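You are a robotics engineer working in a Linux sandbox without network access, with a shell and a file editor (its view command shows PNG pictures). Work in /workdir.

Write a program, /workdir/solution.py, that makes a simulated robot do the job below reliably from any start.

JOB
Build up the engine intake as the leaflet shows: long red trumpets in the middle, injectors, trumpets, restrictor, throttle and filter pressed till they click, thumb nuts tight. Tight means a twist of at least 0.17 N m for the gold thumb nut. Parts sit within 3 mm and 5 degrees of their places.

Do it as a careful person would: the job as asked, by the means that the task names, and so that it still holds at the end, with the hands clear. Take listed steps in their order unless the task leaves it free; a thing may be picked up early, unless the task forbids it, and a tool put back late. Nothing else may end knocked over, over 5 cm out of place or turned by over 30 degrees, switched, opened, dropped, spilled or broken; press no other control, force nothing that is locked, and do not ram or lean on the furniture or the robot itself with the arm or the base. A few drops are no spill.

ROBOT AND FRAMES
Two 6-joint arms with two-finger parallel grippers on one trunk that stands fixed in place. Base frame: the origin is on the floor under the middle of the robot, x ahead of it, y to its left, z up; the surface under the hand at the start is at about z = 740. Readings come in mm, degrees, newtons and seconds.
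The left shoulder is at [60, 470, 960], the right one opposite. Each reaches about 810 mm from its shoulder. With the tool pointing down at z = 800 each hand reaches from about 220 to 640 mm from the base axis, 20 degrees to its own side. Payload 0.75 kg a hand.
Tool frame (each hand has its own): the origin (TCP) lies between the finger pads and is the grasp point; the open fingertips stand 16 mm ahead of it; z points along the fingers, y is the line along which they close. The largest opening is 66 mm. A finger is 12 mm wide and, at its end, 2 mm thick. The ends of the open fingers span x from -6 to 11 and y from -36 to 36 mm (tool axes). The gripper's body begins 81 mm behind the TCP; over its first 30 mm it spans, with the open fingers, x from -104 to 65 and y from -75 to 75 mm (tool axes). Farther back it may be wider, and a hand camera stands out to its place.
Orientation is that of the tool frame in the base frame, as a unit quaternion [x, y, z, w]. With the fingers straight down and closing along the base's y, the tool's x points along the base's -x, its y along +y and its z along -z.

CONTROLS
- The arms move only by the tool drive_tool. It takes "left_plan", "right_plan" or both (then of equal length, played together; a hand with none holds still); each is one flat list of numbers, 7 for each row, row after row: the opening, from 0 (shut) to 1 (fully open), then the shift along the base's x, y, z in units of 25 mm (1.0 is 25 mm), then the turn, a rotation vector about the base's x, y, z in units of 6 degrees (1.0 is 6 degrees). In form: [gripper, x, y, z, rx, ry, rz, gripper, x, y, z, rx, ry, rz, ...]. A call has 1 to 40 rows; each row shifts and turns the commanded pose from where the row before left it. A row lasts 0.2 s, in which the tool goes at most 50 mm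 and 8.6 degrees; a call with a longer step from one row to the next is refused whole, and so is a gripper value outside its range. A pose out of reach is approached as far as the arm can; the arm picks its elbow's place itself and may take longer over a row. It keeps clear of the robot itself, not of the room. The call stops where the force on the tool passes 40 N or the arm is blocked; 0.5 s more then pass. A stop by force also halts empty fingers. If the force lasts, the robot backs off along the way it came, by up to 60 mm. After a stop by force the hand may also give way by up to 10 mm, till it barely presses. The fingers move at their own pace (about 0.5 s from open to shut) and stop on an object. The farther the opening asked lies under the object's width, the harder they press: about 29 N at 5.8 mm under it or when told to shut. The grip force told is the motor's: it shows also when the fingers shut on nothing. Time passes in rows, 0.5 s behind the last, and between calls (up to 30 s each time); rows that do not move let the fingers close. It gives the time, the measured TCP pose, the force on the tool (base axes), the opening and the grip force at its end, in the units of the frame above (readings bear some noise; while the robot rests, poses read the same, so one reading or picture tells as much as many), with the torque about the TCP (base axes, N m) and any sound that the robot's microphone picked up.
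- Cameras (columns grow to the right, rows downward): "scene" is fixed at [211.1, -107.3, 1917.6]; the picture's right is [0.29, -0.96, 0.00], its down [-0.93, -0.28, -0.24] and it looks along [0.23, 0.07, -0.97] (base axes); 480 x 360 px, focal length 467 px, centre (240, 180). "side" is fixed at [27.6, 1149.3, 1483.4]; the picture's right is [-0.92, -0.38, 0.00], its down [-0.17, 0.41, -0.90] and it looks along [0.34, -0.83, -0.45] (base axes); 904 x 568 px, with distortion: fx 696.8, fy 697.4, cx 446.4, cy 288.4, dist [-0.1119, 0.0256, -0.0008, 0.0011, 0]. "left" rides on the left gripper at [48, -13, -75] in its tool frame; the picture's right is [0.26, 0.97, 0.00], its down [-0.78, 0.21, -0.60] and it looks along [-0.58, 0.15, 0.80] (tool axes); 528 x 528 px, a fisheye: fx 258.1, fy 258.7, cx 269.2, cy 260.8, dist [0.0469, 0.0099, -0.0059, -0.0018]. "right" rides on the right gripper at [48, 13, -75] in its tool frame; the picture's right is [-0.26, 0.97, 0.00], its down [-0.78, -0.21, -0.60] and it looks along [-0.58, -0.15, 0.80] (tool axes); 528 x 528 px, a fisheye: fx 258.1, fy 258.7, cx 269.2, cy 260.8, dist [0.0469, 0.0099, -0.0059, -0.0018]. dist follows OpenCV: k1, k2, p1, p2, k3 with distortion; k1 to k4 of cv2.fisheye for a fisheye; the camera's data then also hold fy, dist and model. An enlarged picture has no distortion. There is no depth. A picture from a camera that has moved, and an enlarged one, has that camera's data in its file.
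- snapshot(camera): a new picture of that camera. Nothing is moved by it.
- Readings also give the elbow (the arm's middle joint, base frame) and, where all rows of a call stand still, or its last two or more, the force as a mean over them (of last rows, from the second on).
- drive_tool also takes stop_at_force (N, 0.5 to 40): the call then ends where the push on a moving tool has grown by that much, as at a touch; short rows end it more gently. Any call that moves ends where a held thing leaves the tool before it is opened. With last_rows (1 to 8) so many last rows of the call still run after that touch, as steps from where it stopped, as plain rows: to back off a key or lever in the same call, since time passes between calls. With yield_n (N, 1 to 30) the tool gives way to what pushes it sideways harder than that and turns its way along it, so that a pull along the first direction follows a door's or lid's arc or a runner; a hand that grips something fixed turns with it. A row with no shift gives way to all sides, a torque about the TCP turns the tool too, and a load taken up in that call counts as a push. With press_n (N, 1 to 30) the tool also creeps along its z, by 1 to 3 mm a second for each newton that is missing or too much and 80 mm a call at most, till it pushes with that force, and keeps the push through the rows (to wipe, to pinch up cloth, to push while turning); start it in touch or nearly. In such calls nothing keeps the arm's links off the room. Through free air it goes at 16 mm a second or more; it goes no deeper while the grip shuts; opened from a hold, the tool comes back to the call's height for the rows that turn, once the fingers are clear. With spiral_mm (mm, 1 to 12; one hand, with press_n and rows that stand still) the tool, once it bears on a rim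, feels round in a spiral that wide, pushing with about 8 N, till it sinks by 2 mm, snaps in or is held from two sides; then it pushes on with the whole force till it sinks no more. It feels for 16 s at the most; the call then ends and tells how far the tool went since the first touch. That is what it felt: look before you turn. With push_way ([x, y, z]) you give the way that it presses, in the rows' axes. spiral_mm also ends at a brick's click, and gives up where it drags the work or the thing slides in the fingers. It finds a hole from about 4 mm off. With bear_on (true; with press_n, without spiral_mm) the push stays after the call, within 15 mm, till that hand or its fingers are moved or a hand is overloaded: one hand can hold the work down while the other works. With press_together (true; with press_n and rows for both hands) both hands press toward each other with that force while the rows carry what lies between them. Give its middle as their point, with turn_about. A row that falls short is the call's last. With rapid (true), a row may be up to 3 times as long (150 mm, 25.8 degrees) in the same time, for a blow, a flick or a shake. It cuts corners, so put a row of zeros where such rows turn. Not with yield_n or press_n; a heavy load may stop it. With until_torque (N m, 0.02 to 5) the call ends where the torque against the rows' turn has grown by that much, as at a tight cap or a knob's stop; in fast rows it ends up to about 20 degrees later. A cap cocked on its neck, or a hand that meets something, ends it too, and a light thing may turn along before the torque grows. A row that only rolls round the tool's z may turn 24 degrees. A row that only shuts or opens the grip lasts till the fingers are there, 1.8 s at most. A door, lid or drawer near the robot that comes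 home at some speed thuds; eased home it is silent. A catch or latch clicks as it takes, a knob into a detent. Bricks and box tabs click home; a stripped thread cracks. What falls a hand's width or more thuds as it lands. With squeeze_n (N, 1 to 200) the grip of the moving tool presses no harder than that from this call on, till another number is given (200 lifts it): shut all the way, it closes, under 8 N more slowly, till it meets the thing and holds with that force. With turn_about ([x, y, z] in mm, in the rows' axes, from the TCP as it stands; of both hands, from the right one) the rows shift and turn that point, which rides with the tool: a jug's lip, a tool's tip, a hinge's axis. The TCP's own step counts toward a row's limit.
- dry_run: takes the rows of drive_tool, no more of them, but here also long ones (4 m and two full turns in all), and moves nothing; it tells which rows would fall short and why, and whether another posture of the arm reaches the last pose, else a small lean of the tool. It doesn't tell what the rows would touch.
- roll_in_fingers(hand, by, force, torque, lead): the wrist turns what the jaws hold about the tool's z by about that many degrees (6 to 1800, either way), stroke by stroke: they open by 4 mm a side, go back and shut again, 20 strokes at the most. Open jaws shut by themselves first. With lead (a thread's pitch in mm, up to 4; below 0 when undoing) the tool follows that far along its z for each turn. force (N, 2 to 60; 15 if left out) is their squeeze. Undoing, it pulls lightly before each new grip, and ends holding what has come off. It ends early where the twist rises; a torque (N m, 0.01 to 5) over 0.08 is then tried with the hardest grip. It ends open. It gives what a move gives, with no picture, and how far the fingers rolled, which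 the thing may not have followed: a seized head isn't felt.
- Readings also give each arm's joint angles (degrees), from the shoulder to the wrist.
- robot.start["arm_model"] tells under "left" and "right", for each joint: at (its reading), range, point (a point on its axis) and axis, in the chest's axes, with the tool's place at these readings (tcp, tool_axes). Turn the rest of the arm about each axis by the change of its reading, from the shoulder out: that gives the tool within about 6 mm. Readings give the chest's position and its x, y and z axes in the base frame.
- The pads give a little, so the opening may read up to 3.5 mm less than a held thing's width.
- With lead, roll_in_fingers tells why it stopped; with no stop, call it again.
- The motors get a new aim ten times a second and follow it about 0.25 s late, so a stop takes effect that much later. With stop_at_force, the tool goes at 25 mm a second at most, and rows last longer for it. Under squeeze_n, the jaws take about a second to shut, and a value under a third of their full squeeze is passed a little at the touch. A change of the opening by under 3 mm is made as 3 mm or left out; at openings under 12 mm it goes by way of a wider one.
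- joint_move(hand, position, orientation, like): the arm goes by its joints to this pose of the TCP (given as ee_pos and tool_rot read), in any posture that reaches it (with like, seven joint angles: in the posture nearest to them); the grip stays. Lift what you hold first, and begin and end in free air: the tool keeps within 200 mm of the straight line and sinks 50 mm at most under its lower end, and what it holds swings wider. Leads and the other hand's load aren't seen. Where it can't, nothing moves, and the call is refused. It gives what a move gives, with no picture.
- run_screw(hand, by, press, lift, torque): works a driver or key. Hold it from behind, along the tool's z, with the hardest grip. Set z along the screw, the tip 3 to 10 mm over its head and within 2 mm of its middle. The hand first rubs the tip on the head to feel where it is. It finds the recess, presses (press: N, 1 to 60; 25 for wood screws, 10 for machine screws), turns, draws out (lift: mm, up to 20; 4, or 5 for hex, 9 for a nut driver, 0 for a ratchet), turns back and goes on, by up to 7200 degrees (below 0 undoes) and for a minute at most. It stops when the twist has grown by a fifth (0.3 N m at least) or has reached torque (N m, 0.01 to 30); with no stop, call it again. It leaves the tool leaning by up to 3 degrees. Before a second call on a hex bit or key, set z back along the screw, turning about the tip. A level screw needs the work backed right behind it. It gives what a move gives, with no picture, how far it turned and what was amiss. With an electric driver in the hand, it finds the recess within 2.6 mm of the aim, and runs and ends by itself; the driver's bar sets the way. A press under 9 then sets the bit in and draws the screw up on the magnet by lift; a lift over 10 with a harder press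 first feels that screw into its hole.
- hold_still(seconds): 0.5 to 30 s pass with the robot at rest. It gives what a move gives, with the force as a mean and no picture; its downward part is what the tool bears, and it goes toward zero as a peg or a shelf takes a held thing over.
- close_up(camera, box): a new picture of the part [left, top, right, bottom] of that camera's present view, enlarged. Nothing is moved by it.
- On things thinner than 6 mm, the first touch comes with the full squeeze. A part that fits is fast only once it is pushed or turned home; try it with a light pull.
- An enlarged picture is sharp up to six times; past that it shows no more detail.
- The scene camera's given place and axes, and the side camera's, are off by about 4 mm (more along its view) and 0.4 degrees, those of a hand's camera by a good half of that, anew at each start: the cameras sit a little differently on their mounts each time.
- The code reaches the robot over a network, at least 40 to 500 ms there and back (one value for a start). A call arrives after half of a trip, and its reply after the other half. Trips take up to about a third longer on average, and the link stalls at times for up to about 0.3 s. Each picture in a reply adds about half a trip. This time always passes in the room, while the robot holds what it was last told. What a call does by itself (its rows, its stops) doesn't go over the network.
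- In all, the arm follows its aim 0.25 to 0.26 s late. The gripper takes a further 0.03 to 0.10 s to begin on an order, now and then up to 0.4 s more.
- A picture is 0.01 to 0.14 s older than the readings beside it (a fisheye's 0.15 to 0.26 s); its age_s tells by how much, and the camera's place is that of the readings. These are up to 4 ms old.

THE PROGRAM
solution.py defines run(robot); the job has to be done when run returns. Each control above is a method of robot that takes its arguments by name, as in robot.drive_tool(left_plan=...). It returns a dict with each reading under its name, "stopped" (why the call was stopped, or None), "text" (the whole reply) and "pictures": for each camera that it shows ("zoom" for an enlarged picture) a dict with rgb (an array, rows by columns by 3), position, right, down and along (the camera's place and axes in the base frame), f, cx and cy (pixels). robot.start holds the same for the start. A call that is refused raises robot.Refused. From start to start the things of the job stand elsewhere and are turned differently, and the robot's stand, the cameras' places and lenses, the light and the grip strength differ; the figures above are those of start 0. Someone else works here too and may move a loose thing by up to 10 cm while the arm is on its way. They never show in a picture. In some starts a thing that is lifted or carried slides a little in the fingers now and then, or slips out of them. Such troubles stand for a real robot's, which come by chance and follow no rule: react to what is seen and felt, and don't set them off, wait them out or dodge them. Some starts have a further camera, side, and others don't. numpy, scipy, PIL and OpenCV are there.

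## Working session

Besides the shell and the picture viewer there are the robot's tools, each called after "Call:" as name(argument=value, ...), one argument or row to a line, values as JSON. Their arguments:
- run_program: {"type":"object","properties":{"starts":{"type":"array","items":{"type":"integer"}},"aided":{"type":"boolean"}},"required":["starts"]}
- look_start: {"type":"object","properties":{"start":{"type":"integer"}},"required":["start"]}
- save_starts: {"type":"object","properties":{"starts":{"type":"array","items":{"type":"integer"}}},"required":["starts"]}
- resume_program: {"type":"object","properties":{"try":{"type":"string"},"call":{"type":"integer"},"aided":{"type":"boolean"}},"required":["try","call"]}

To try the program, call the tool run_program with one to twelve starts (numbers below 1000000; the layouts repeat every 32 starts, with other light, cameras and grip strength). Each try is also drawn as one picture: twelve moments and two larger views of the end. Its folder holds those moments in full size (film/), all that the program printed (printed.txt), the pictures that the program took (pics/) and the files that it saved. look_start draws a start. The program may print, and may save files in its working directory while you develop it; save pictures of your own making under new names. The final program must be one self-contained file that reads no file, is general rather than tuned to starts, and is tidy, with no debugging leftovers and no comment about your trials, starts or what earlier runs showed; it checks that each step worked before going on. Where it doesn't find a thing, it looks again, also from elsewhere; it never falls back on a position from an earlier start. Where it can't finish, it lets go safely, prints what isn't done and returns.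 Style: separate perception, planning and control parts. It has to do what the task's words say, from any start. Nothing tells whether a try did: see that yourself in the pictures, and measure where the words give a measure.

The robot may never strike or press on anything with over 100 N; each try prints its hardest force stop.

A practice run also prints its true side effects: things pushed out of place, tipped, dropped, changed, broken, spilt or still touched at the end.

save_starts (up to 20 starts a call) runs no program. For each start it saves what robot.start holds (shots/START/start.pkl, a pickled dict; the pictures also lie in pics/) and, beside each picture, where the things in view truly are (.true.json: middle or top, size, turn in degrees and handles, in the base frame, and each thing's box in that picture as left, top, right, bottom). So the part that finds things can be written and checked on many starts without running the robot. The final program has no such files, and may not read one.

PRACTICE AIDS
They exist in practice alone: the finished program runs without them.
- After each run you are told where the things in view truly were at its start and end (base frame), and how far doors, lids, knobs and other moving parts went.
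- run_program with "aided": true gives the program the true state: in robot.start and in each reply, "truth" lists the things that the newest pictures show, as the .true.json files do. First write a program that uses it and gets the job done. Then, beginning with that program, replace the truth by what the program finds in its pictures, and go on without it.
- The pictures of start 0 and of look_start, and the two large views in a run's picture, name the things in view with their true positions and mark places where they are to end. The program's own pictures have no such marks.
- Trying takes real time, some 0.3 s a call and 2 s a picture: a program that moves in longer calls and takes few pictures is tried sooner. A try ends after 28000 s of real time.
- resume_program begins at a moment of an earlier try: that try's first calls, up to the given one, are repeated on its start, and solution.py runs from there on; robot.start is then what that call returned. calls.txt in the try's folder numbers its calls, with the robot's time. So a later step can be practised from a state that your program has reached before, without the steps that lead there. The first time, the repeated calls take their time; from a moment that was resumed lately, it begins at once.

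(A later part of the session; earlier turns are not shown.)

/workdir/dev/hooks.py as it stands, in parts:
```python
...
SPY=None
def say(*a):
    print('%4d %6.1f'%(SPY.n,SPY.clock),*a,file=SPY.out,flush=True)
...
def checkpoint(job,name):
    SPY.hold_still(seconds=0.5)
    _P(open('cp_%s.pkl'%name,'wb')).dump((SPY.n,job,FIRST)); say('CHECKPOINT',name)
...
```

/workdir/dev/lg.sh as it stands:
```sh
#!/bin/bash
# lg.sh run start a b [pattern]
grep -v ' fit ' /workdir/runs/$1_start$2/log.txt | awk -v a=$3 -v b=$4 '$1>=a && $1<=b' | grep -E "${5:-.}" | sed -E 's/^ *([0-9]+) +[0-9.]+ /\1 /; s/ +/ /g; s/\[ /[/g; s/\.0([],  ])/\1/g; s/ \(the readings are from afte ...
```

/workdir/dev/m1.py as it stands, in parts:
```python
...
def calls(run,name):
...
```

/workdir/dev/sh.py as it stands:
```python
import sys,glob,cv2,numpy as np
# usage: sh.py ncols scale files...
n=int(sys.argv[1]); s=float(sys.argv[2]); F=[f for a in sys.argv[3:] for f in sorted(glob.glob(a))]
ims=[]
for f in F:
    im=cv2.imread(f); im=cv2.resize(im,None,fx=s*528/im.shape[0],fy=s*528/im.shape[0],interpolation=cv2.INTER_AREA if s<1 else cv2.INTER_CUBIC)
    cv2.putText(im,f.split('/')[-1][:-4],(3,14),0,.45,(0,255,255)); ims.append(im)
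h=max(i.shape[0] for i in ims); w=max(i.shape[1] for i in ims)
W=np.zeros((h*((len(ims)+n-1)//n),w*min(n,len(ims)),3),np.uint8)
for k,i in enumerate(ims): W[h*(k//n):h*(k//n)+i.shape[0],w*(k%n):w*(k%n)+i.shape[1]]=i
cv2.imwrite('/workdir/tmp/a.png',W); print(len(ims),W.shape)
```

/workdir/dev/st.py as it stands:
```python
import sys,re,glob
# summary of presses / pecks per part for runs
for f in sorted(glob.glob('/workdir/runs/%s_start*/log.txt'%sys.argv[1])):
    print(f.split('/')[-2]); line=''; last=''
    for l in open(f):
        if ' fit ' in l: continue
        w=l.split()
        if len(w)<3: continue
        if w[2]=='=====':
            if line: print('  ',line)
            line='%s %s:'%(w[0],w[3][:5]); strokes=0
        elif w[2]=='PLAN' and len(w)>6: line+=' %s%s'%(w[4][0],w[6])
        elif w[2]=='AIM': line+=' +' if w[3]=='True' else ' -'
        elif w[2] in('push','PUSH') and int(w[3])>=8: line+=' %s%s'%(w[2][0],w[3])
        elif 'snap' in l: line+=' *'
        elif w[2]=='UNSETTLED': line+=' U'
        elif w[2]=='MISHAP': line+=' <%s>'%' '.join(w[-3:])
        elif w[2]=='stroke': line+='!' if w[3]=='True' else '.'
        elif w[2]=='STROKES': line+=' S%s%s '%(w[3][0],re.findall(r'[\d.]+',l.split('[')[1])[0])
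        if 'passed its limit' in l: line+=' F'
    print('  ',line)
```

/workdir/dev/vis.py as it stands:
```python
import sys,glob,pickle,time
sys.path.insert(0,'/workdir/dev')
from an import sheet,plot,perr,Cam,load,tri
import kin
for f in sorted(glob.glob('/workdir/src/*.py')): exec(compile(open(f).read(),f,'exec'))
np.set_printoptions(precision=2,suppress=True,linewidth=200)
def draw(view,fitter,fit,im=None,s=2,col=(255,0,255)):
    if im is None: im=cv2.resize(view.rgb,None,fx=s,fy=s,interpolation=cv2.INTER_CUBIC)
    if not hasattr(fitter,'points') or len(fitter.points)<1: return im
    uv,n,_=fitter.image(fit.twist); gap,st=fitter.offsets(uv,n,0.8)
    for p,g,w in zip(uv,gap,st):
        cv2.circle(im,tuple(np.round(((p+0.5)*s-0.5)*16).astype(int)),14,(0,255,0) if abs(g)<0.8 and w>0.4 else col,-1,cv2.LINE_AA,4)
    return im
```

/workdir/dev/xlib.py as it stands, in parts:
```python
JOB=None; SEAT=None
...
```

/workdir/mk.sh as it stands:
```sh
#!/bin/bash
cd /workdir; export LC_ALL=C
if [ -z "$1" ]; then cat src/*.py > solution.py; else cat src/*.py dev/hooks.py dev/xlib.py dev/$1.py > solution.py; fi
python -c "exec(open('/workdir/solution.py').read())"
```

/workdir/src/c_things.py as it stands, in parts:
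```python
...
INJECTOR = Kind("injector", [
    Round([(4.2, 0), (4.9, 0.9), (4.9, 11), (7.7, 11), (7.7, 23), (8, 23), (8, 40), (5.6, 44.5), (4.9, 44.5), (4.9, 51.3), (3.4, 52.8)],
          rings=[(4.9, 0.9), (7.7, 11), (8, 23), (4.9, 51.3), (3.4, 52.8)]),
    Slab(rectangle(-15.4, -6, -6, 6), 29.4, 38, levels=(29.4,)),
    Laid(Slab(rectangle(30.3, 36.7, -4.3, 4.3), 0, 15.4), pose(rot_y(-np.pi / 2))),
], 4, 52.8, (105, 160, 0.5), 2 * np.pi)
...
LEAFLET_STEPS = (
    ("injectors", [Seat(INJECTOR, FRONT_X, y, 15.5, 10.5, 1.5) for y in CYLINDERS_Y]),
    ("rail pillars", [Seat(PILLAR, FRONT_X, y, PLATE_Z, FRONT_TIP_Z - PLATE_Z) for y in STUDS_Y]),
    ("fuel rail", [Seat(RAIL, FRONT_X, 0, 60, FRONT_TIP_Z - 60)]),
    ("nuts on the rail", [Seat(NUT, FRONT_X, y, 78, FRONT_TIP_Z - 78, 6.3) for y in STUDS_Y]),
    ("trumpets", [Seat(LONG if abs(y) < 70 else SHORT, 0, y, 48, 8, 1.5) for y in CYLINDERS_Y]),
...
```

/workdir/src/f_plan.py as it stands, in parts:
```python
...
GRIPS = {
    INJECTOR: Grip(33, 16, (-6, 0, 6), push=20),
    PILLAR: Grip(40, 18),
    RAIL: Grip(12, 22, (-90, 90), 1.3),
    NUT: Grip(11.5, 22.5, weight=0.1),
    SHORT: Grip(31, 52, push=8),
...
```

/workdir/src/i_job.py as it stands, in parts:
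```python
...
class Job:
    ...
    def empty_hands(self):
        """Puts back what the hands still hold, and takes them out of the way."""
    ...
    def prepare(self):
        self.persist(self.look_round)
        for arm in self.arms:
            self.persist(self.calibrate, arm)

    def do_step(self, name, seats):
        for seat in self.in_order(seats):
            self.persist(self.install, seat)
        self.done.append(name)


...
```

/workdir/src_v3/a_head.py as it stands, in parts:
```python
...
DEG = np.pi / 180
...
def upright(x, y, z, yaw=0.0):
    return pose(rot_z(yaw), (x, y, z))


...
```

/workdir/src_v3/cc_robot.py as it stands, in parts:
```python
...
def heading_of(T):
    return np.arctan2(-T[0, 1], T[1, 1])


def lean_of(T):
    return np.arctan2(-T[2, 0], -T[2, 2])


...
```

```bash
cd /workdir; cat > dev/x10.py <<'E'
def main(robot):
    global JOB
    job=JOB=Job(robot); job.prepare(); checkpoint(job,'cal')
    S=dict(LEAFLET_STEPS); GRIPS[INJECTOR].push=0
    try:
        job.do_step('i',S['injectors'][1:2]); job.do_step('t',S['trumpets'][1:2]); job.do_step('c',S['plenum cover']); checkpoint(job,'cover')
        job.do_step('r',S['restrictor']); checkpoint(job,'restr')
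        S['throttle'][0].T=S['throttle'][0].T@upright(0,0,0,8*DEG)
        job.do_step('t',S['throttle']); job.do_step('f',S['air filter']); job.do_step('n',S['nuts on the cover'][:1])
    except Trouble as t: say('TROUBLE',t); print('TROUBLE',t)
    job.empty_hands(); print('done',len(job.done),'clock',SPY.clock)
E
./mk.sh x10
```

```text
(no output)
```

Call:
run_program(
  starts=[1,3,7],
  aided=true,
)

```text
start 1: the program ran to its end; ended at 535 s after 350 calls; force stops 1, the hardest at 40 N; side effects: none; picture: runs/026_start1/film.png
truly, at the start (base frame, mm): rail pillar middle [507.0, 198.0, 763.0], turned -86.0 degrees; rail pillar middle [564.0, 248.0, 763.0], turned -76.0 degrees; fuel rail middle [265.0, -92.0, 749.0], turned -93.0 degrees; plenum cover middle [439.0, 337.0, 778.0], turned -3.0 degrees; fuel injector middle [347.0, 135.0, 773.0], turned -91.0 degrees; fuel injector middle [346.0, 80.0, 773.0], turned -91.0 degrees; fuel injector middle [345.0, 25.0, 773.0], turned -91.0 degrees; fuel injector middle [344.0, -30.0, 773.0], turned -91.0 degrees; gold thumb nut middle [287.0, 219.0, 746.0], turned -118.0 degrees; gold thumb nut middle [338.0, 226.0, 746.0], turned -121.0 degrees; short intake trumpet middle [458.0, -193.0, 758.0], turned -89.0 degrees; long intake trumpet middle [340.0, -282.0, 765.0], turned -81.0 degrees; long intake trumpet middle [348.0, -141.0, 765.0], turned -92.0 degrees; short intake trumpet middle [380.0, -407.0, 758.0], turned -83.0 degrees; gold thumb nut middle [393.0, 225.0, 746.0], turned -79.0 degrees; gold thumb nut middle [512.0, 237.0, 746.0], turned -102.0 degrees
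truly, at the end (base frame, mm): rail pillar middle [507.0, 198.0, 763.0], turned -86.0 degrees; rail pillar middle [564.0, 248.0, 763.0], turned -76.0 degrees; fuel rail middle [265.0, -92.0, 749.0], turned -93.0 degrees; plenum cover middle [513.0, 15.0, 844.0], turned -78.0 degrees; fuel injector middle [423.0, -20.0, 782.0], turned -88.0 degrees; fuel injector middle [346.0, 80.0, 773.0], turned -91.0 degrees; fuel injector middle [345.0, 25.0, 773.0], turned -91.0 degrees; fuel injector middle [344.0, -30.0, 773.0], turned -91.0 degrees; gold thumb nut middle [287.0, 219.0, 746.0], turned -118.0 degrees; gold thumb nut middle [338.0, 226.0, 746.0], turned -121.0 degrees; short intake trumpet middle [458.0, -193.0, 758.0], turned -89.0 degrees; long intake trumpet middle [340.0, -282.0, 765.0], turned -81.0 degrees; long intake trumpet middle [505.0, -20.0, 813.0], turned -48.0 degrees; short intake trumpet middle [380.0, -407.0, 758.0], turned -83.0 degrees; gold thumb nut middle [393.0, 225.0, 746.0], turned -79.0 degrees; gold thumb nut middle [512.0, 237.0, 746.0], turned -102.0 degrees
309 MISHAP the throttle isn't in its place
318 MISHAP no hand can bring the throttle to its place
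326 MISHAP no hand can bring the throttle to its place
334 MISHAP no hand can bring the throttle to its place
342 MISHAP no hand can bring the throttle to its place
350 MISHAP no hand can bring the throttle to its place
TROUBLE no hand can bring the throttle to its place
done 4 clock 497.2
real 513s

start 3: the program ran to its end; ended at 884 s after 500 calls; force stops 4, the hardest at 131 N; side effects: none; picture: runs/026_start3/film.png
truly, at the start (base frame, mm): rail pillar middle [608.0, 207.0, 763.0], turned -61.0 degrees; rail pillar middle [676.0, 220.0, 763.0], turned -112.0 degrees; fuel rail middle [270.0, 10.0, 749.0], turned -83.0 degrees; plenum cover middle [474.0, 373.0, 778.0], turned 19.0 degrees; fuel injector middle [348.0, 48.0, 773.0], turned -87.0 degrees; fuel injector middle [351.0, -7.0, 773.0], turned -87.0 degrees; fuel injector middle [353.0, -62.0, 773.0], turned -87.0 degrees; fuel injector middle [356.0, -117.0, 773.0], turned -87.0 degrees; gold thumb nut middle [316.0, 179.0, 746.0], turned -111.0 degrees; gold thumb nut middle [366.0, 159.0, 746.0], turned -62.0 degrees; short intake trumpet middle [367.0, -195.0, 758.0], turned -87.0 degrees; long intake trumpet middle [286.0, -197.0, 765.0], turned -60.0 degrees; long intake trumpet middle [469.0, -210.0, 765.0], turned -97.0 degrees; short intake trumpet middle [402.0, -413.0, 758.0], turned -77.0 degrees; gold thumb nut middle [497.0, 206.0, 746.0], turned -92.0 degrees; gold thumb nut middle [574.0, 258.0, 746.0], turned -63.0 degrees
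truly, at the end (base frame, mm): rail pillar middle [608.0, 207.0, 763.0], turned -61.0 degrees; rail pillar middle [676.0, 220.0, 763.0], turned -112.0 degrees; fuel rail middle [263.0, 8.0, 749.0], turned -80.0 degrees; plenum cover middle [335.0, 23.0, 833.0], turned -129.0 degrees; fuel injector middle [423.0, -20.0, 782.0], turned -90.0 degrees; fuel injector middle [321.0, -4.0, 748.0], turned -148.0 degrees; fuel injector middle [359.0, -90.0, 766.0], turned 34.0 degrees; fuel injector middle [357.0, -117.0, 773.0], turned -90.0 degrees; gold thumb nut middle [316.0, 179.0, 746.0], turned -111.0 degrees; gold thumb nut middle [366.0, 159.0, 746.0], turned -62.0 degrees; short intake trumpet middle [367.0, -195.0, 758.0], turned -87.0 degrees; long intake trumpet middle [286.0, -197.0, 765.0], turned -60.0 degrees; long intake trumpet middle [505.0, -20.0, 813.0], turned -114.0 degrees; short intake trumpet middle [402.0, -413.0, 758.0], turned -77.0 degrees; gold thumb nut middle [497.0, 206.0, 746.0], turned -92.0 degrees; gold thumb nut middle [574.0, 258.0, 746.0], turned -63.0 degrees
310 MISHAP the throttle is turned askew
382 MISHAP the throttle is turned askew
457 MISHAP the throttle is turned askew
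481 MISHAP the throttle isn't in its place
491 MISHAP no throttle was found
500 MISHAP no throttle was found
TROUBLE no throttle was found
done 4 clock 871.1
real 774s

start 7: the program ran to its end; ended at 574 s after 311 calls; force stops 0; side effects: none; picture: runs/026_start7/film.png
truly, at the start (base frame, mm): rail pillar middle [657.0, 226.0, 763.0], turned -102.0 degrees; rail pillar middle [537.0, 227.0, 763.0], turned -107.0 degrees; fuel rail middle [314.0, 75.0, 749.0], turned -100.0 degrees; plenum cover middle [542.0, 426.0, 778.0], turned 0.0 degrees; fuel injector middle [392.0, 212.0, 773.0], turned -89.0 degrees; fuel injector middle [392.0, 157.0, 773.0], turned -89.0 degrees; fuel injector middle [393.0, 102.0, 773.0], turned -89.0 degrees; fuel injector middle [393.0, 47.0, 773.0], turned -89.0 degrees; gold thumb nut middle [335.0, 277.0, 746.0], turned -122.0 degrees; gold thumb nut middle [405.0, 345.0, 746.0], turned -122.0 degrees; short intake trumpet middle [418.0, -122.0, 758.0], turned -82.0 degrees; long intake trumpet middle [430.0, -289.0, 765.0], turned -69.0 degrees; long intake trumpet middle [497.0, -152.0, 765.0], turned -98.0 degrees; short intake trumpet middle [538.0, -341.0, 758.0], turned -69.0 degrees; gold thumb nut middle [489.0, 247.0, 746.0], turned -105.0 degrees; gold thumb nut middle [401.0, 288.0, 746.0], turned -127.0 degrees
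truly, at the end (base frame, mm): rail pillar middle [657.0, 226.0, 763.0], turned -102.0 degrees; rail pillar middle [537.0, 227.0, 763.0], turned -107.0 degrees; fuel rail middle [314.0, 75.0, 749.0], turned -100.0 degrees; plenum cover middle [649.0, 71.0, 814.0], turned -85.0 degrees; fuel injector middle [391.0, 213.0, 773.0], turned -89.0 degrees; fuel injector middle [473.0, 30.0, 782.0], turned -89.0 degrees; fuel injector middle [393.0, 103.0, 773.0], turned -89.0 degrees; fuel injector middle [393.0, 48.0, 773.0], turned -89.0 degrees; gold thumb nut middle [335.0, 277.0, 746.0], turned -122.0 degrees; gold thumb nut middle [405.0, 345.0, 746.0], turned -122.0 degrees; short intake trumpet middle [418.0, -122.0, 758.0], turned -82.0 degrees; long intake trumpet middle [555.0, 30.0, 813.0], turned 1.0 degrees; long intake trumpet middle [497.0, -152.0, 765.0], turned -98.0 degrees; short intake trumpet middle [538.0, -341.0, 758.0], turned -69.0 degrees; gold thumb nut middle [489.0, 247.0, 746.0], turned -105.0 degrees; gold thumb nut middle [401.0, 288.0, 746.0], turned -127.0 degrees
125 MISHAP the plenum cover is not where it was
265 MISHAP the throttle isn't in its place
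275 MISHAP no throttle was found
284 MISHAP no throttle was found
293 MISHAP no throttle was found
302 MISHAP no throttle was found
311 MISHAP no throttle was found
TROUBLE no throttle was found
done 4 clock 526.7
real 504s
```

```bash
cd /workdir; python dev/st.py 026; dev/lg.sh 026 7 232 268 | cut -c1-130
```

```text
026_start1
   40 injec: l45 + P8 * P14
   77 long: r25 + p8 P8 * P14
   118 plenu: l35 U +
   148 restr: r35 + p8 U P8 P14 P8 P14 * P20
   208 throt: r40 + + p8 p14 * p20 U F U <in its place>
   318 throt: <to its place>
   326 throt: <to its place>
   334 throt: <to its place>
   342 throt: <to its place>
   350 throt: <to its place>
026_start3
   41 injec: l45 + P8 P14 * P20
   77 long: r25 + p8 U P8 * P14
   122 plenu: l35 +
   152 restr: r35 + p8 P8 P14 P20 P25 P8 P14 * P20
   215 throt: r45 + p8 p14 * p20 U U <is turned askew>
   320 throt: F F <is turned askew>
   392 throt: F U U <is turned askew>
   467 throt: F <in its place>
   491 throt: <throttle was found>
   500 throt: <throttle was found>
026_start7
   41 injec: l45 + P8 * P14
   77 long: r45 U + p8 P8 * P14
   122 plenu: l35 <where it was>
   135 plenu: l35 U +
   165 restr: r55 + p8 P8 * P14
   206 throt: r55 U + p8 * p14 U <in its place>
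   275 throt: <throttle was found>
   284 throt: <throttle was found>
   293 throt: <throttle was found>
   302 throt: <throttle was found>
   311 throt: <throttle was found>
232 push 8 off [1.2 0.6 1.7 -0.2 -0.3 0.2] F [7. 7. 14.] open 34.5
233 ! {} ['heard: snap']
233 push 14 off [0.3 0.4 0.6 -0.1 -0.2 0.3] F [4. 4. 18.] open 34.5
237 SEEN throttle 0.68 [-1.4 -0.4 0.7 -0.1 -0.1 -0.5] y7.3
237 PRESSPLAN left [-39.62 35. ]
240 SEEN throttle 0.73 [-0.5 0. 0.6 -0.2 0.2 -0.5] y7.3
248 UNSETTLED [-40. 36. 63. 2. 46. -4.]
254 SEEN throttle 0.77 [0.1 0.5 0.6 -0.3 0.3 -0.9] y6.9
254 PRESSPLAN left [-19.46 40. ]
256 SEEN throttle 0.72 [-0.1 0.3 0.6 -0.4 0.1 -1.4] y6.4
262 ! {'squeeze_n': 200} ['heard: thud']
264 SEEN throttle 0.12 [0.4 0. 4. -0. 0. 145.7] y153.5
265 SEEN throttle 0.12 [0.7 1.6 -7.2 0.3 0. -94.1] y-86.2
265 MISHAP the throttle isn't in its place
```

```bash
cd /workdir; python dev/sh.py 5 0.5 'runs/026_start7/fits/02[3-6]*thro*.jpg' 'runs/026_start1/fits/0[23]*thro*.jpg'
```

```text
29 (1584, 1320, 3)
```

View /workdir/tmp/a.png

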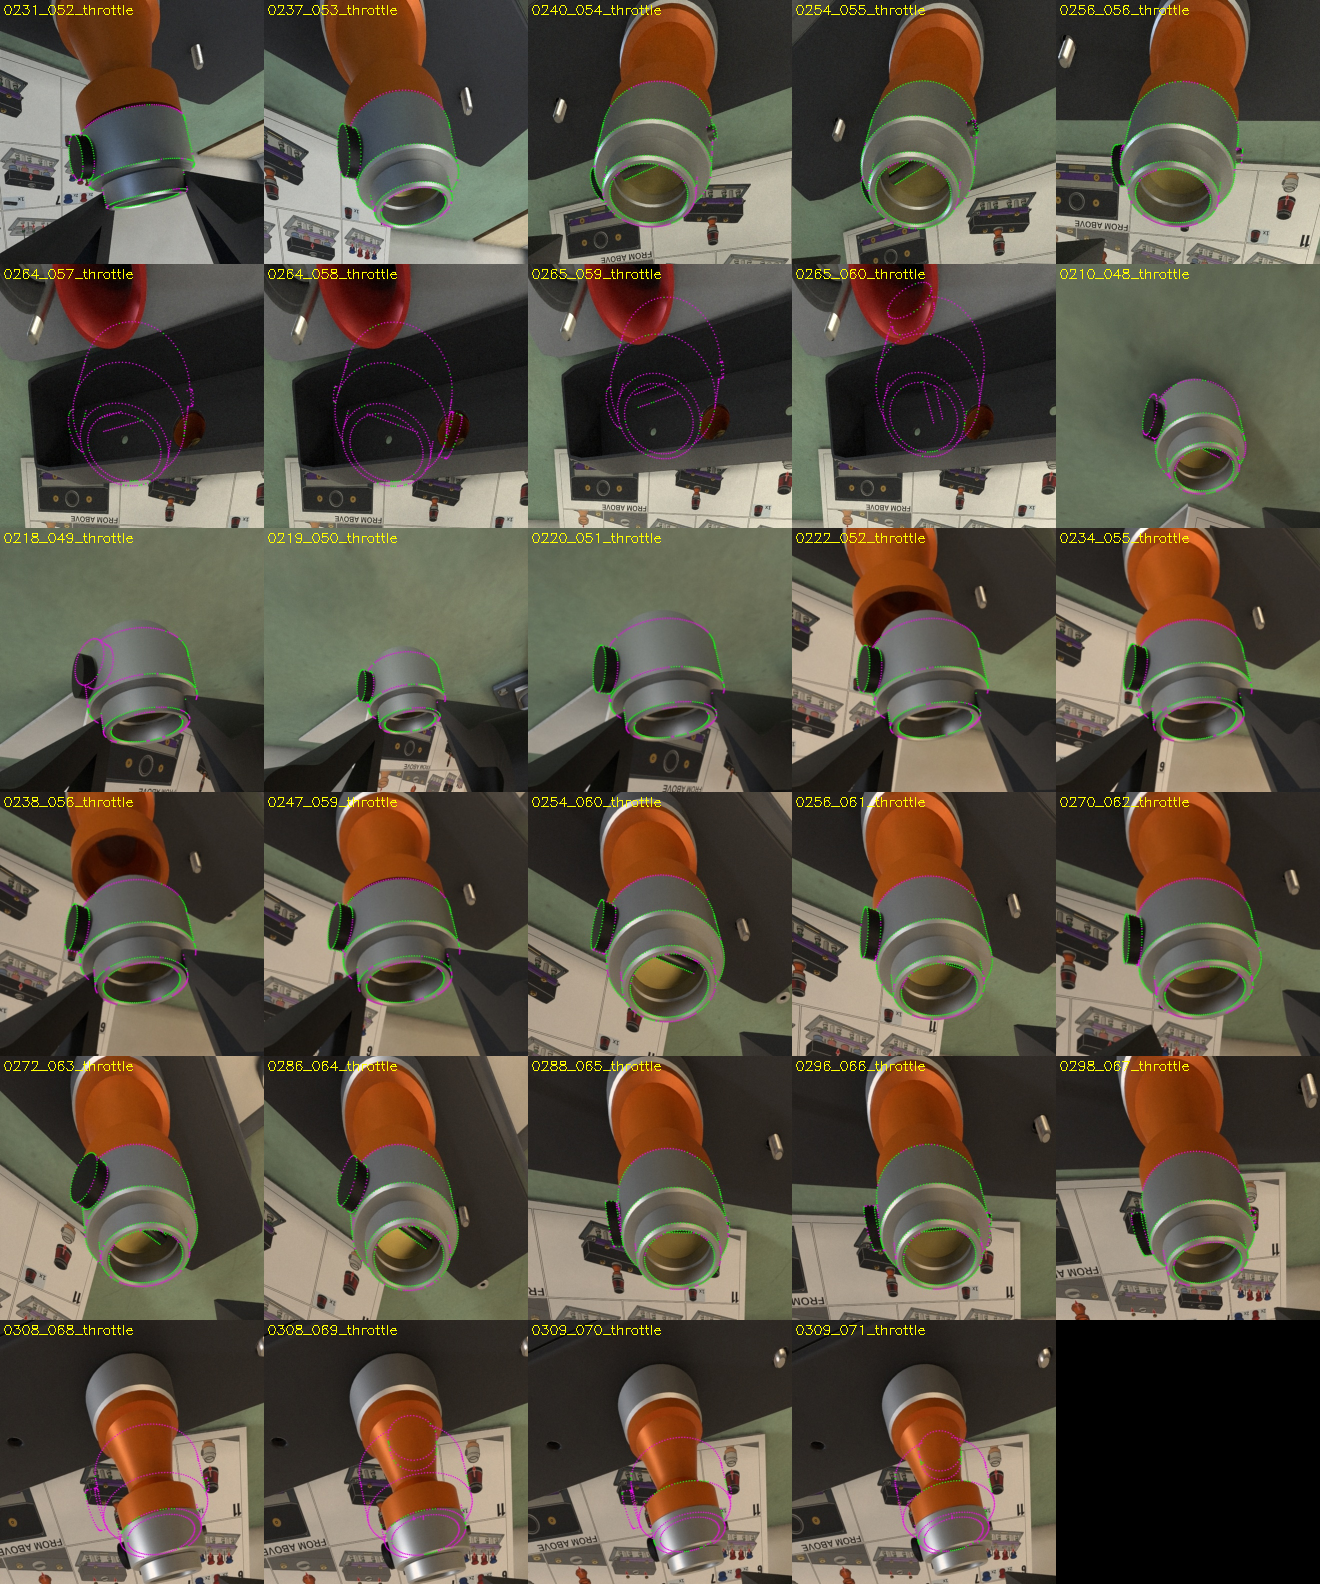

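```bash
cd /workdir; cat > dev/cl.py <<'E'
from m1 import *
run,name,a,b=sys.argv[1:5]
for d in calls(run,name):
    if int(a)<=d['n']<=int(b):
        print(d['n'],d['rows'],'p',d['T'][:3,3].round(1),'c-p',(d['cmd'][:3,3]-d['T'][:3,3]).round(1),'h%.1f l%.1f'%(heading_of(d['T'])/DEG,lean_of(d['T'])/DEG),'ch%.1f'%(heading_of(d['cmd'])/DEG),'F',d['F'].round(),'M',d['M'],d['opening'],(d['stopped'] or '')[11:70])
E
cd dev; python cl.py 026_start7 left 249 263; grep -n 'limit at' ../runs/026_start3/log.txt | cut -c1-140
```

```text
249 1 p [ 489.7 -406.4    2.9] c-p [ 2.6 -3.  18.5] h-37.5 l35.5 ch-38.1 F [-3.  3.  0.] M [-0.11 -0.25 -0.04] 34.2 
250 3 p [ 491.  -405.5    2.5] c-p [ 4.2 -2.   5. ] h-43.6 l35.1 ch-45.3 F [-6.  4.  4.] M [0.3  0.17 0.36] 34.8 
251 6 p [ 490.9 -405.6    2.6] c-p [ 3.1 -2.2 11.9] h-43.6 l35.0 ch-44.2 F [-7.  7.  0.] M [0.02 0.18 0.06] 34.8 
252 1 p [ 491.4 -405.6    2.9] c-p [ 2.6 -2.2 11.6] h-43.5 l35.1 ch-44.2 F [-7.  5. -2.] M [ 0.06  0.25 -0.02] 42.9 
253 6 p [ 492.5 -406.1   43.3] c-p [ 1.3 -0.6 23.4] h-43.4 l35.3 ch-43.9 F [ 7. -6. -3.] M [-0.07 -0.21  0.02] 42.9 
255 6 p [ 488.2 -408.    36. ] c-p [-0.2 -0.9 21.7] h-17.7 l40.9 ch-18.4 F [ 7. -6. -3.] M [-0.22 -0.07 -0.09] 42.9 
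257 6 p [ 488.7 -408.8    8.8] c-p [2.1 0.1 1. ] h-17.8 l41.3 ch-18.3 F [ 1. -1.  4.] M [0.01 0.13 0.02] 42.9 
258 3 p [ 488.3 -408.6    2.2] c-p [1.8 0.3 2.3] h-18.1 l41.5 ch-18.5 F [ 6. -6.  6.] M [0.06 0.26 0.09] 42.6 
259 1 p [ 488.  -408.3    4.3] c-p [ 2.1 -0.   0.2] h-18.0 l41.6 ch-18.5 F [-6.  7.  2.] M [-0.18 -0.29 -0.07] 35.1 
260 3 p [ 489.  -408.1    3.7] c-p [ 1.2  1.3 18.1] h-24.3 l40.8 ch-25.0 F [  9. -10.  -2.] M [ 0.13 -0.16  0.13] 35.1 
261 6 p [ 489.  -407.7    3.7] c-p [ 1.9 -2.1 11.5] h-24.3 l40.7 ch-24.9 F [-2.  2. -1.] M [-0.18 -0.02 -0.01] 35.1 
262 1 p [ 499.8 -398.9   16.7] c-p [ -8.9 -10.9  -1.5] h-23.2 l42.5 ch-24.9 F [ 5. -5.  2.] M [0.07 0.18 0.05] 43.5 
263 6 p [ 501.4 -397.    54.7] c-p [-0.6 -1.8 25.1] h-23.3 l42.4 ch-23.6 F [ 9. -8. -2.] M [0.   0.1  0.01] 43.5 
185: 329  583.0   !  {} row 4 (right hand): the force on the tool passed its limit at 40 N (the readings are from after the stop); CMD=MEAS 
196: 353  619.5   !  {} row 4 (right hand): the force on the tool passed its limit at 42 N (the readings are from after the stop); CMD=MEAS 
217: 398  712.6   !  {} row 3 (right hand): the force on the tool passed its limit at 40 N (the readings are from after the stop); CMD=MEAS 
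251: 476  855.0   !  {} row 4 (right hand): the force on the tool passed its limit at 131 N (the readings are from after the stop); CMD=MEAS
```

```bash
cd /workdir/dev; python cl.py 026_start3 right 470 480; python cl.py 026_start1 right 298 308; python cl.py 026_start1 left 298 308; grep -h 'SEEN thro' ../runs/026_start[13]/log.txt | awk '{print $1,$5,$NF}' | tr '\n' ';'
```

```text
470 5 p [442.6 481.6  29.9] c-p [-0.8  0.9 -3.3] h46.2 l37.8 ch46.6 F [-5. -7.  0.] M [-0.1   0.23 -0.04] 43.2 
472 7 p [443.8 482.1  -1.9] c-p [ 0.3 -2.3 -8.6] h46.1 l37.9 ch46.3 F [2. 2. 4.] M [-0.26  0.13  0.01] 43.2 
473 3 p [443.7 481.2  -5.1] c-p [ 1.1 -2.  -8.1] h46.0 l37.5 ch46.1 F [1. 1. 4.] M [-0.2   0.15 -0.05] 43.4 
474 3 p [444.4 481.7  -4.9] c-p [ 0.9 -2.3 -7.9] h46.1 l37.8 ch46.1 F [-3. -2.  2.] M [ 0.    0.07 -0.04] 43.2 
475 1 p [445.2 481.2  -5.1] c-p [ 0.1 -1.8 -7.7] h46.1 l37.8 ch46.1 F [-0. -2.  4.] M [0.01 0.32 0.06] 34.8 
476 4 p [428.7 518.   53. ] c-p [0. 0. 0.] h42.6 l46.5 ch42.6 F [-1. -2. -4.] M [-0.12  0.23 -0.06] 0.0 row 4 (right hand): the force on the tool passed its limit 
477 6 p [424.9 523.5  70.2] c-p [ 3.5 -5.9  1.1] h43.2 l48.2 ch42.6 F [ 7.  9. -3.] M [ 0.05 -0.03  0.02] 0.0 
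478 1 p [425.  523.3  70.5] c-p [ 3.4 -5.7  0.8] h43.1 l48.2 ch42.6 F [2. 3. 1.] M [ 0.06  0.09 -0.03] 42.9 
479 6 p [423.4 527.7 138.7] c-p [  1.7  -4.4 -17.2] h43.3 l51.1 ch43.0 F [-12. -17.  -8.] M [ 0.2  -0.11  0.08] 42.9 
299 7 p [430.9 490.1   4. ] c-p [ 1.8 -4.  -7.3] h21.2 l51.2 ch21.6 F [-0.  1.  4.] M [-0.03  0.11 -0.14] 43.2 
300 3 p [431.9 490.8   3.7] c-p [-0.  -3.5 -9.8] h22.0 l52.0 ch22.1 F [0. 1. 3.] M [ 0.12 -0.15  0.14] 43.2 
301 3 p [428.8 489.6  -2.4] c-p [ 1.3 -1.9 -6.5] h22.0 l50.6 ch22.1 F [-2. -3.  2.] M [-0.15 -0.03 -0.04] 43.2 
302 3 p [430.2 491.5   1.2] c-p [ 1.6 -1.6 -4.9] h21.9 l51.3 ch22.2 F [-5. -7.  2.] M [-0.09  0.18 -0.24] 43.2 
303 1 p [431.5 490.3   0.8] c-p [ 0.3 -0.4 -4.5] h22.0 l51.1 ch22.2 F [ -8. -13.  -1.] M [ 0.16 -0.09  0.19] 0.0 
304 3 p [430.4 492.5   0.5] c-p [ 1.1 -1.6 -4.3] h15.9 l51.2 ch15.9 F [ -8. -13.  -2.] M [ 0.11 -0.16  0.23] 0.0 
305 6 p [430.2 492.1  -0.2] c-p [ 0.8 -2.1  3.6] h15.6 l51.2 ch16.0 F [ 5.  9. -0.] M [-0.13  0.12 -0.2 ] 0.0 
306 1 p [429.5 492.4  -1.2] c-p [ 1.5 -2.4  4.6] h16.1 l51.0 ch16.0 F [ 1.  1. -2.] M [0.24 0.03 0.17] 43.6 
307 6 p [429.5 492.1  39.5] c-p [ 0.6 -3.7 14.7] h15.9 l51.1 ch16.0 F [ 1.  2. -6.] M [ 0.08 -0.17  0.17] 43.6 
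254 0.68 y7.3;256 0.68 y7.4;270 0.66 y6.7;272 0.66 y6.3;286 0.69 y6.6;288 0.70 y6.9;296 0.72 y6.8;298 0.67 y6.5;308 0.15 y-89.9;309 0.17 y-87.9;240 0.72 y9.4;242 0.71 y9.4;256 0.70 y8.5;258 0.68 y9.2;272 0.67 y9.2;274 0.70 y8.7;285 0.73 y8.3;287 0.67 y8.6;298 0.69 y8.3;301 0.72 y8.3;310 0.74 y9.7;322 0.68 y9.9;324 0.68 y9.8;333 0.73 y9.8;335 0.70 y10.5;343 0.71 y8.3;345 0.71 y8.4;357 0.71 y9.6;360 0.72 y9.7;369 0.74 y8.4;372 0.72 y8.5;382 0.74 y8.3;394 0.70 y8.3;396 0.72 y8.5;410 0.71 y9.4;412 0.67 y8.6;420 0.73 y8.6;422 0.71 y9.0;429 0.71 y8.8;432 0.71 y8.8;440 0.72 y8.3;443 0.71 y8.4;457 0.74 y8.3;469 0.69 y8.3;471 0.68 y8.4;480 0.08 y9.2;481 0.09 y70.2;
```

```bash
cd /workdir; for s in 1 3 7; do dev/lg.sh 026 $s 60 240 'PUSH|hover [lr]|PRESSPLAN|snap|SEEN (res|lon)|push (8|14)' | sed 's/ Mz [-0-9.]*//; s/pinch //' | cut -c1-90; echo; done
```

```text
63 PRESSPLAN left [-7.07 30. ]
72 PUSH 8 l [-77.4 -35. 69. ] h -6 l 30 F [1. -2. 11.] open 8.2
73 ! {} ['heard: snap']
73 PUSH 14 l [-77.4 -34.9 67.7] h -6 l 30 F [3. -6. 17.] open 8.2
99 push 8 off [-0.2 -1.6 -1.6 -0.8 -0.5 0. ] F [-3. -3. 9.] open 47.5
103 SEEN long trumpet 0.75 [0.3 0.9 2.8 -0.2 -0.2 0. ] y0.1 T [505, -20] z[789, 839] yaw -
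103 PRESSPLAN right [65.7 30. ]
105 SEEN long trumpet 0.73 [0.5 0.9 2.3 -0.2 -0.2 -0. ] y0.1 T [505, -20] z[789, 839] yaw 
111 hover r [2.1 -31.5 114.1] h 66 l 31 F [-6. -5. 3.] open 44.6
113 PUSH 8 r [2.4 -31.5 109.4] h 65 l 30 F [4. 4. 12.] open 44.6
114 ! {} ['heard: snap']
114 PUSH 14 r [1.6 -32.5 108.6] h 66 l 30 F [1. -1. 16.] open 44.6
118 SEEN long trumpet 0.73 [0.2 0.7 2.5 -0.2 -0.1 -0. ] y0.1 T [505, -20] z[788, 838] yaw 
171 push 8 off [0.7 -0.2 2.1 0.1 -0.3 -0. ] F [-1. -1. 11.] open 41.6
175 SEEN restrictor 0.73 [-0.6 0.4 2.9 0.1 0.1 0. ] y0.1
175 PRESSPLAN right [37.86 40. ]
177 SEEN restrictor 0.75 [-0.5 0.8 3.5 -0. 0.1 0. ] y0.1
185 hover r [-0.5 0.4 198.2] h 38 l 40 F [-8. -10. 0.] open 38.6
187 PUSH 8 r [1.4 2.7 194. ] h 38 l 41 F [-1. -0. 13.] open 38.9
188 PUSH 14 r [0.2 1.5 184.5] h 39 l 39 F [0. -1. 14.] open 38.6
192 SEEN restrictor 0.71 [-0.2 -0.2 3.2 0.1 0. 0. ] y0.1
192 PRESSPLAN right [57.8 40. ]
194 SEEN restrictor 0.73 [-0.3 -0.3 2.6 0.1 0. 0. ] y0.1
199 hover r [0.3 0.3 197. ] h 58 l 40 F [7. 7. -3.] open 38.6
201 PUSH 8 r [0.9 0.7 194. ] h 57 l 40 F [-5. -6. 9.] open 38.9
202 PUSH 14 r [0.8 0.5 193.4] h 58 l 40 F [8. 7. 19.] open 38.9
203 ! {} ['heard: snap']
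203 PUSH 20 r [0.3 0.2 192.6] h 58 l 40 F [1. 0. 22.] open 38.6
207 SEEN restrictor 0.77 [-0.4 -0.7 1.2 0. 0.2 -0. ] y0.1
224 SEEN restrictor 0.78 [-0.4 -0.2 1.1 0.1 0.1 0. ] y0.1
240 SEEN restrictor 0.80 [-1.2 -0.6 1.1 0.1 0. 0. ] y0.1

63 PRESSPLAN left [-4.07 30. ]
71 PUSH 8 l [-79.3 -35. 69.3] h -7 l 30 F [4. -6. 10.] open 8.6
72 PUSH 14 l [-79.9 -34.5 68.8] h -7 l 29 F [0. -0. 16.] open 8.6
73 ! {} ['heard: snap']
73 PUSH 20 l [-78.8 -35.6 68.2] h -7 l 29 F [3. 1. 17.] open 8.3
101 push 8 off [-0.3 -0.2 2.2 0.2 -0.4 -0. ] F [-3. -4. 11.] open 49.4
105 SEEN long trumpet 0.83 [-0.2 0.4 2.8 -0.1 -0.1 0. ] y-0.1 T [505, -20] z[789, 839] yaw
105 PRESSPLAN right [65.75 30. ]
107 SEEN long trumpet 0.83 [-0.6 0.2 2.6 -0.1 -0. -0. ] y-0.1 T [505, -20] z[789, 839] yaw
115 hover r [2.2 -31.6 114.6] h 66 l 30 F [-1. -1. 2.] open 44.2
117 PUSH 8 r [0.8 -31.9 108.4] h 66 l 30 F [2. 2. 13.] open 44.2
118 ! {} ['heard: snap']
118 PUSH 14 r [-0.5 -31.6 107.3] h 66 l 30 F [5. 5. 16.] open 44.2
122 SEEN long trumpet 0.84 [0.8 0.3 2.6 -0.2 -0.1 0. ] y-0.1 T [505, -20] z[788, 838] yaw 
180 push 8 off [-0.2 0.5 2.2 0.4 -0.1 -0. ] F [-8. -8. 11.] open 42.1
184 SEEN restrictor 0.77 [-0.3 0.2 2.6 0. 0. -0. ] y-0.1
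184 PRESSPLAN right [47.84 40. ]
186 SEEN restrictor 0.77 [-0.4 0.3 2.8 -0. 0.1 0. ] y-0.1
189 hover r [0.1 1. 196.9] h 48 l 40 F [0. 0. 2.] open 39.0
191 PUSH 8 r [2.5 -2. 191.7] h 49 l 40 F [3. 4. 12.] open 39.8
192 PUSH 14 r [3.1 -2. 191.3] h 49 l 40 F [10. 8. 21.] open 39.8
193 PUSH 20 r [2.4 -3.1 191.1] h 49 l 40 F [-6. -7. 22.] open 40.0
194 PUSH 25 r [3.2 -2.9 190.9] h 49 l 40 F [14. 14. 33.] open 40.0
198 SEEN restrictor 0.76 [-0.5 0.6 2.5 -0. 0.1 -0. ] y-0.1
198 PRESSPLAN right [27.88 45. ]
200 SEEN restrictor 0.74 [0.5 -1.1 2.2 -0.2 0.3 0. ] y-0.1
206 hover r [0.9 -0.7 198.8] h 28 l 46 F [12. 14. -1.] open 39.0
208 PUSH 8 r [1.1 -1.1 193.3] h 29 l 45 F [-2. -2. 9.] open 39.0
209 PUSH 14 r [1.1 -1.1 193.2] h 29 l 45 F [-2. -2. 17.] open 39.0
210 ! {} ['heard: snap']
210 PUSH 20 r [1.2 -1.3 192.4] h 29 l 45 F [0. -2. 21.] open 39.0
214 SEEN restrictor 0.83 [-1. 0.2 2.1 0.1 0. -0. ] y-0.1
226 SEEN restrictor 0.79 [-0.9 -0.2 1.3 0.2 0.2 -0. ] y-0.1
234 push 8 off [1. 1.3 2.3 -0. 0.2 1.4] F [0. -1. 13.] open 35.4
235 push 14 off [1.1 0.9 1.9 -0.1 0.3 1.3] F [9. 7. 22.] open 35.4
236 ! {} ['heard: snap']
240 PRESSPLAN right [57.86 45. ]

64 PRESSPLAN left [-6.41 30. ]
72 PUSH 8 l [-75.7 -35.9 68.7] h -6 l 30 F [-1. 2. 13.] open 8.4
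73 ! {} ['heard: snap']
73 PUSH 14 l [-77.3 -34.8 67.7] h -6 l 30 F [-3. 4. 19.] open 8.4
104 push 8 off [0.8 1.3 2. 0.3 -0.3 0. ] F [2. 2. 13.] open 50.4
108 SEEN long trumpet 0.81 [-0.3 -0. 2.8 -0.1 -0.1 -0. ] y-0.2 T [555, 30] z[789, 839] yaw
108 PRESSPLAN right [64.54 50. ]
110 SEEN long trumpet 0.82 [-0.5 0.1 2.3 -0.1 -0.1 -0. ] y-0.2 T [555, 30] z[789, 839] yaw
115 hover r [0.2 -35.4 114.1] h 64 l 50 F [-13. -10. 3.] open 44.4
117 PUSH 8 r [-0.6 -34.6 108.4] h 64 l 50 F [-2. -2. 11.] open 44.4
118 ! {} ['heard: snap']
118 PUSH 14 r [-6.6 -32.2 102.5] h 66 l 49 F [0. 0. 16.] open 44.4
122 SEEN long trumpet 0.80 [-0.4 0.3 1.2 -0. -0.1 -0. ] y-0.2 T [555, 30] z[788, 838] yaw 
189 push 8 off [0.4 1.1 1.4 1.1 0.9 -0. ] F [0. -1. 13.] open 42.6
193 SEEN restrictor 0.78 [-0.4 0.3 2.4 -0. 0.1 -0. ] y-0.2
193 PRESSPLAN left [-39.5 35. ]
196 SEEN restrictor 0.70 [-0. 1.6 2.1 0.2 -0.1 -0. ] y-0.2
198 hover l [1.2 0.9 196.2] h -40 l 35 F [4. -2. 4.] open 38.4
200 PUSH 8 l [1.6 0.7 191.6] h -40 l 35 F [-1. -0. 13.] open 38.7
201 ! {} ['heard: snap']
201 PUSH 14 l [1. 1. 190.6] h -40 l 35 F [6. -4. 19.] open 38.4
205 SEEN restrictor 0.79 [-0.1 1.8 1.1 0.2 -0.1 -0. ] y-0.2
219 SEEN restrictor 0.79 [-0.7 0.5 0.9 0.1 0.1 0. ] y-0.2
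232 push 8 off [1.2 0.6 1.7 -0.2 -0.3 0.2] F [7. 7. 14.] open 34.5
233 ! {} ['heard: snap']
233 push 14 off [0.3 0.4 0.6 -0.1 -0.2 0.3] F [4. 4. 18.] open 34.5
237 PRESSPLAN left [-39.62 35. ]
```

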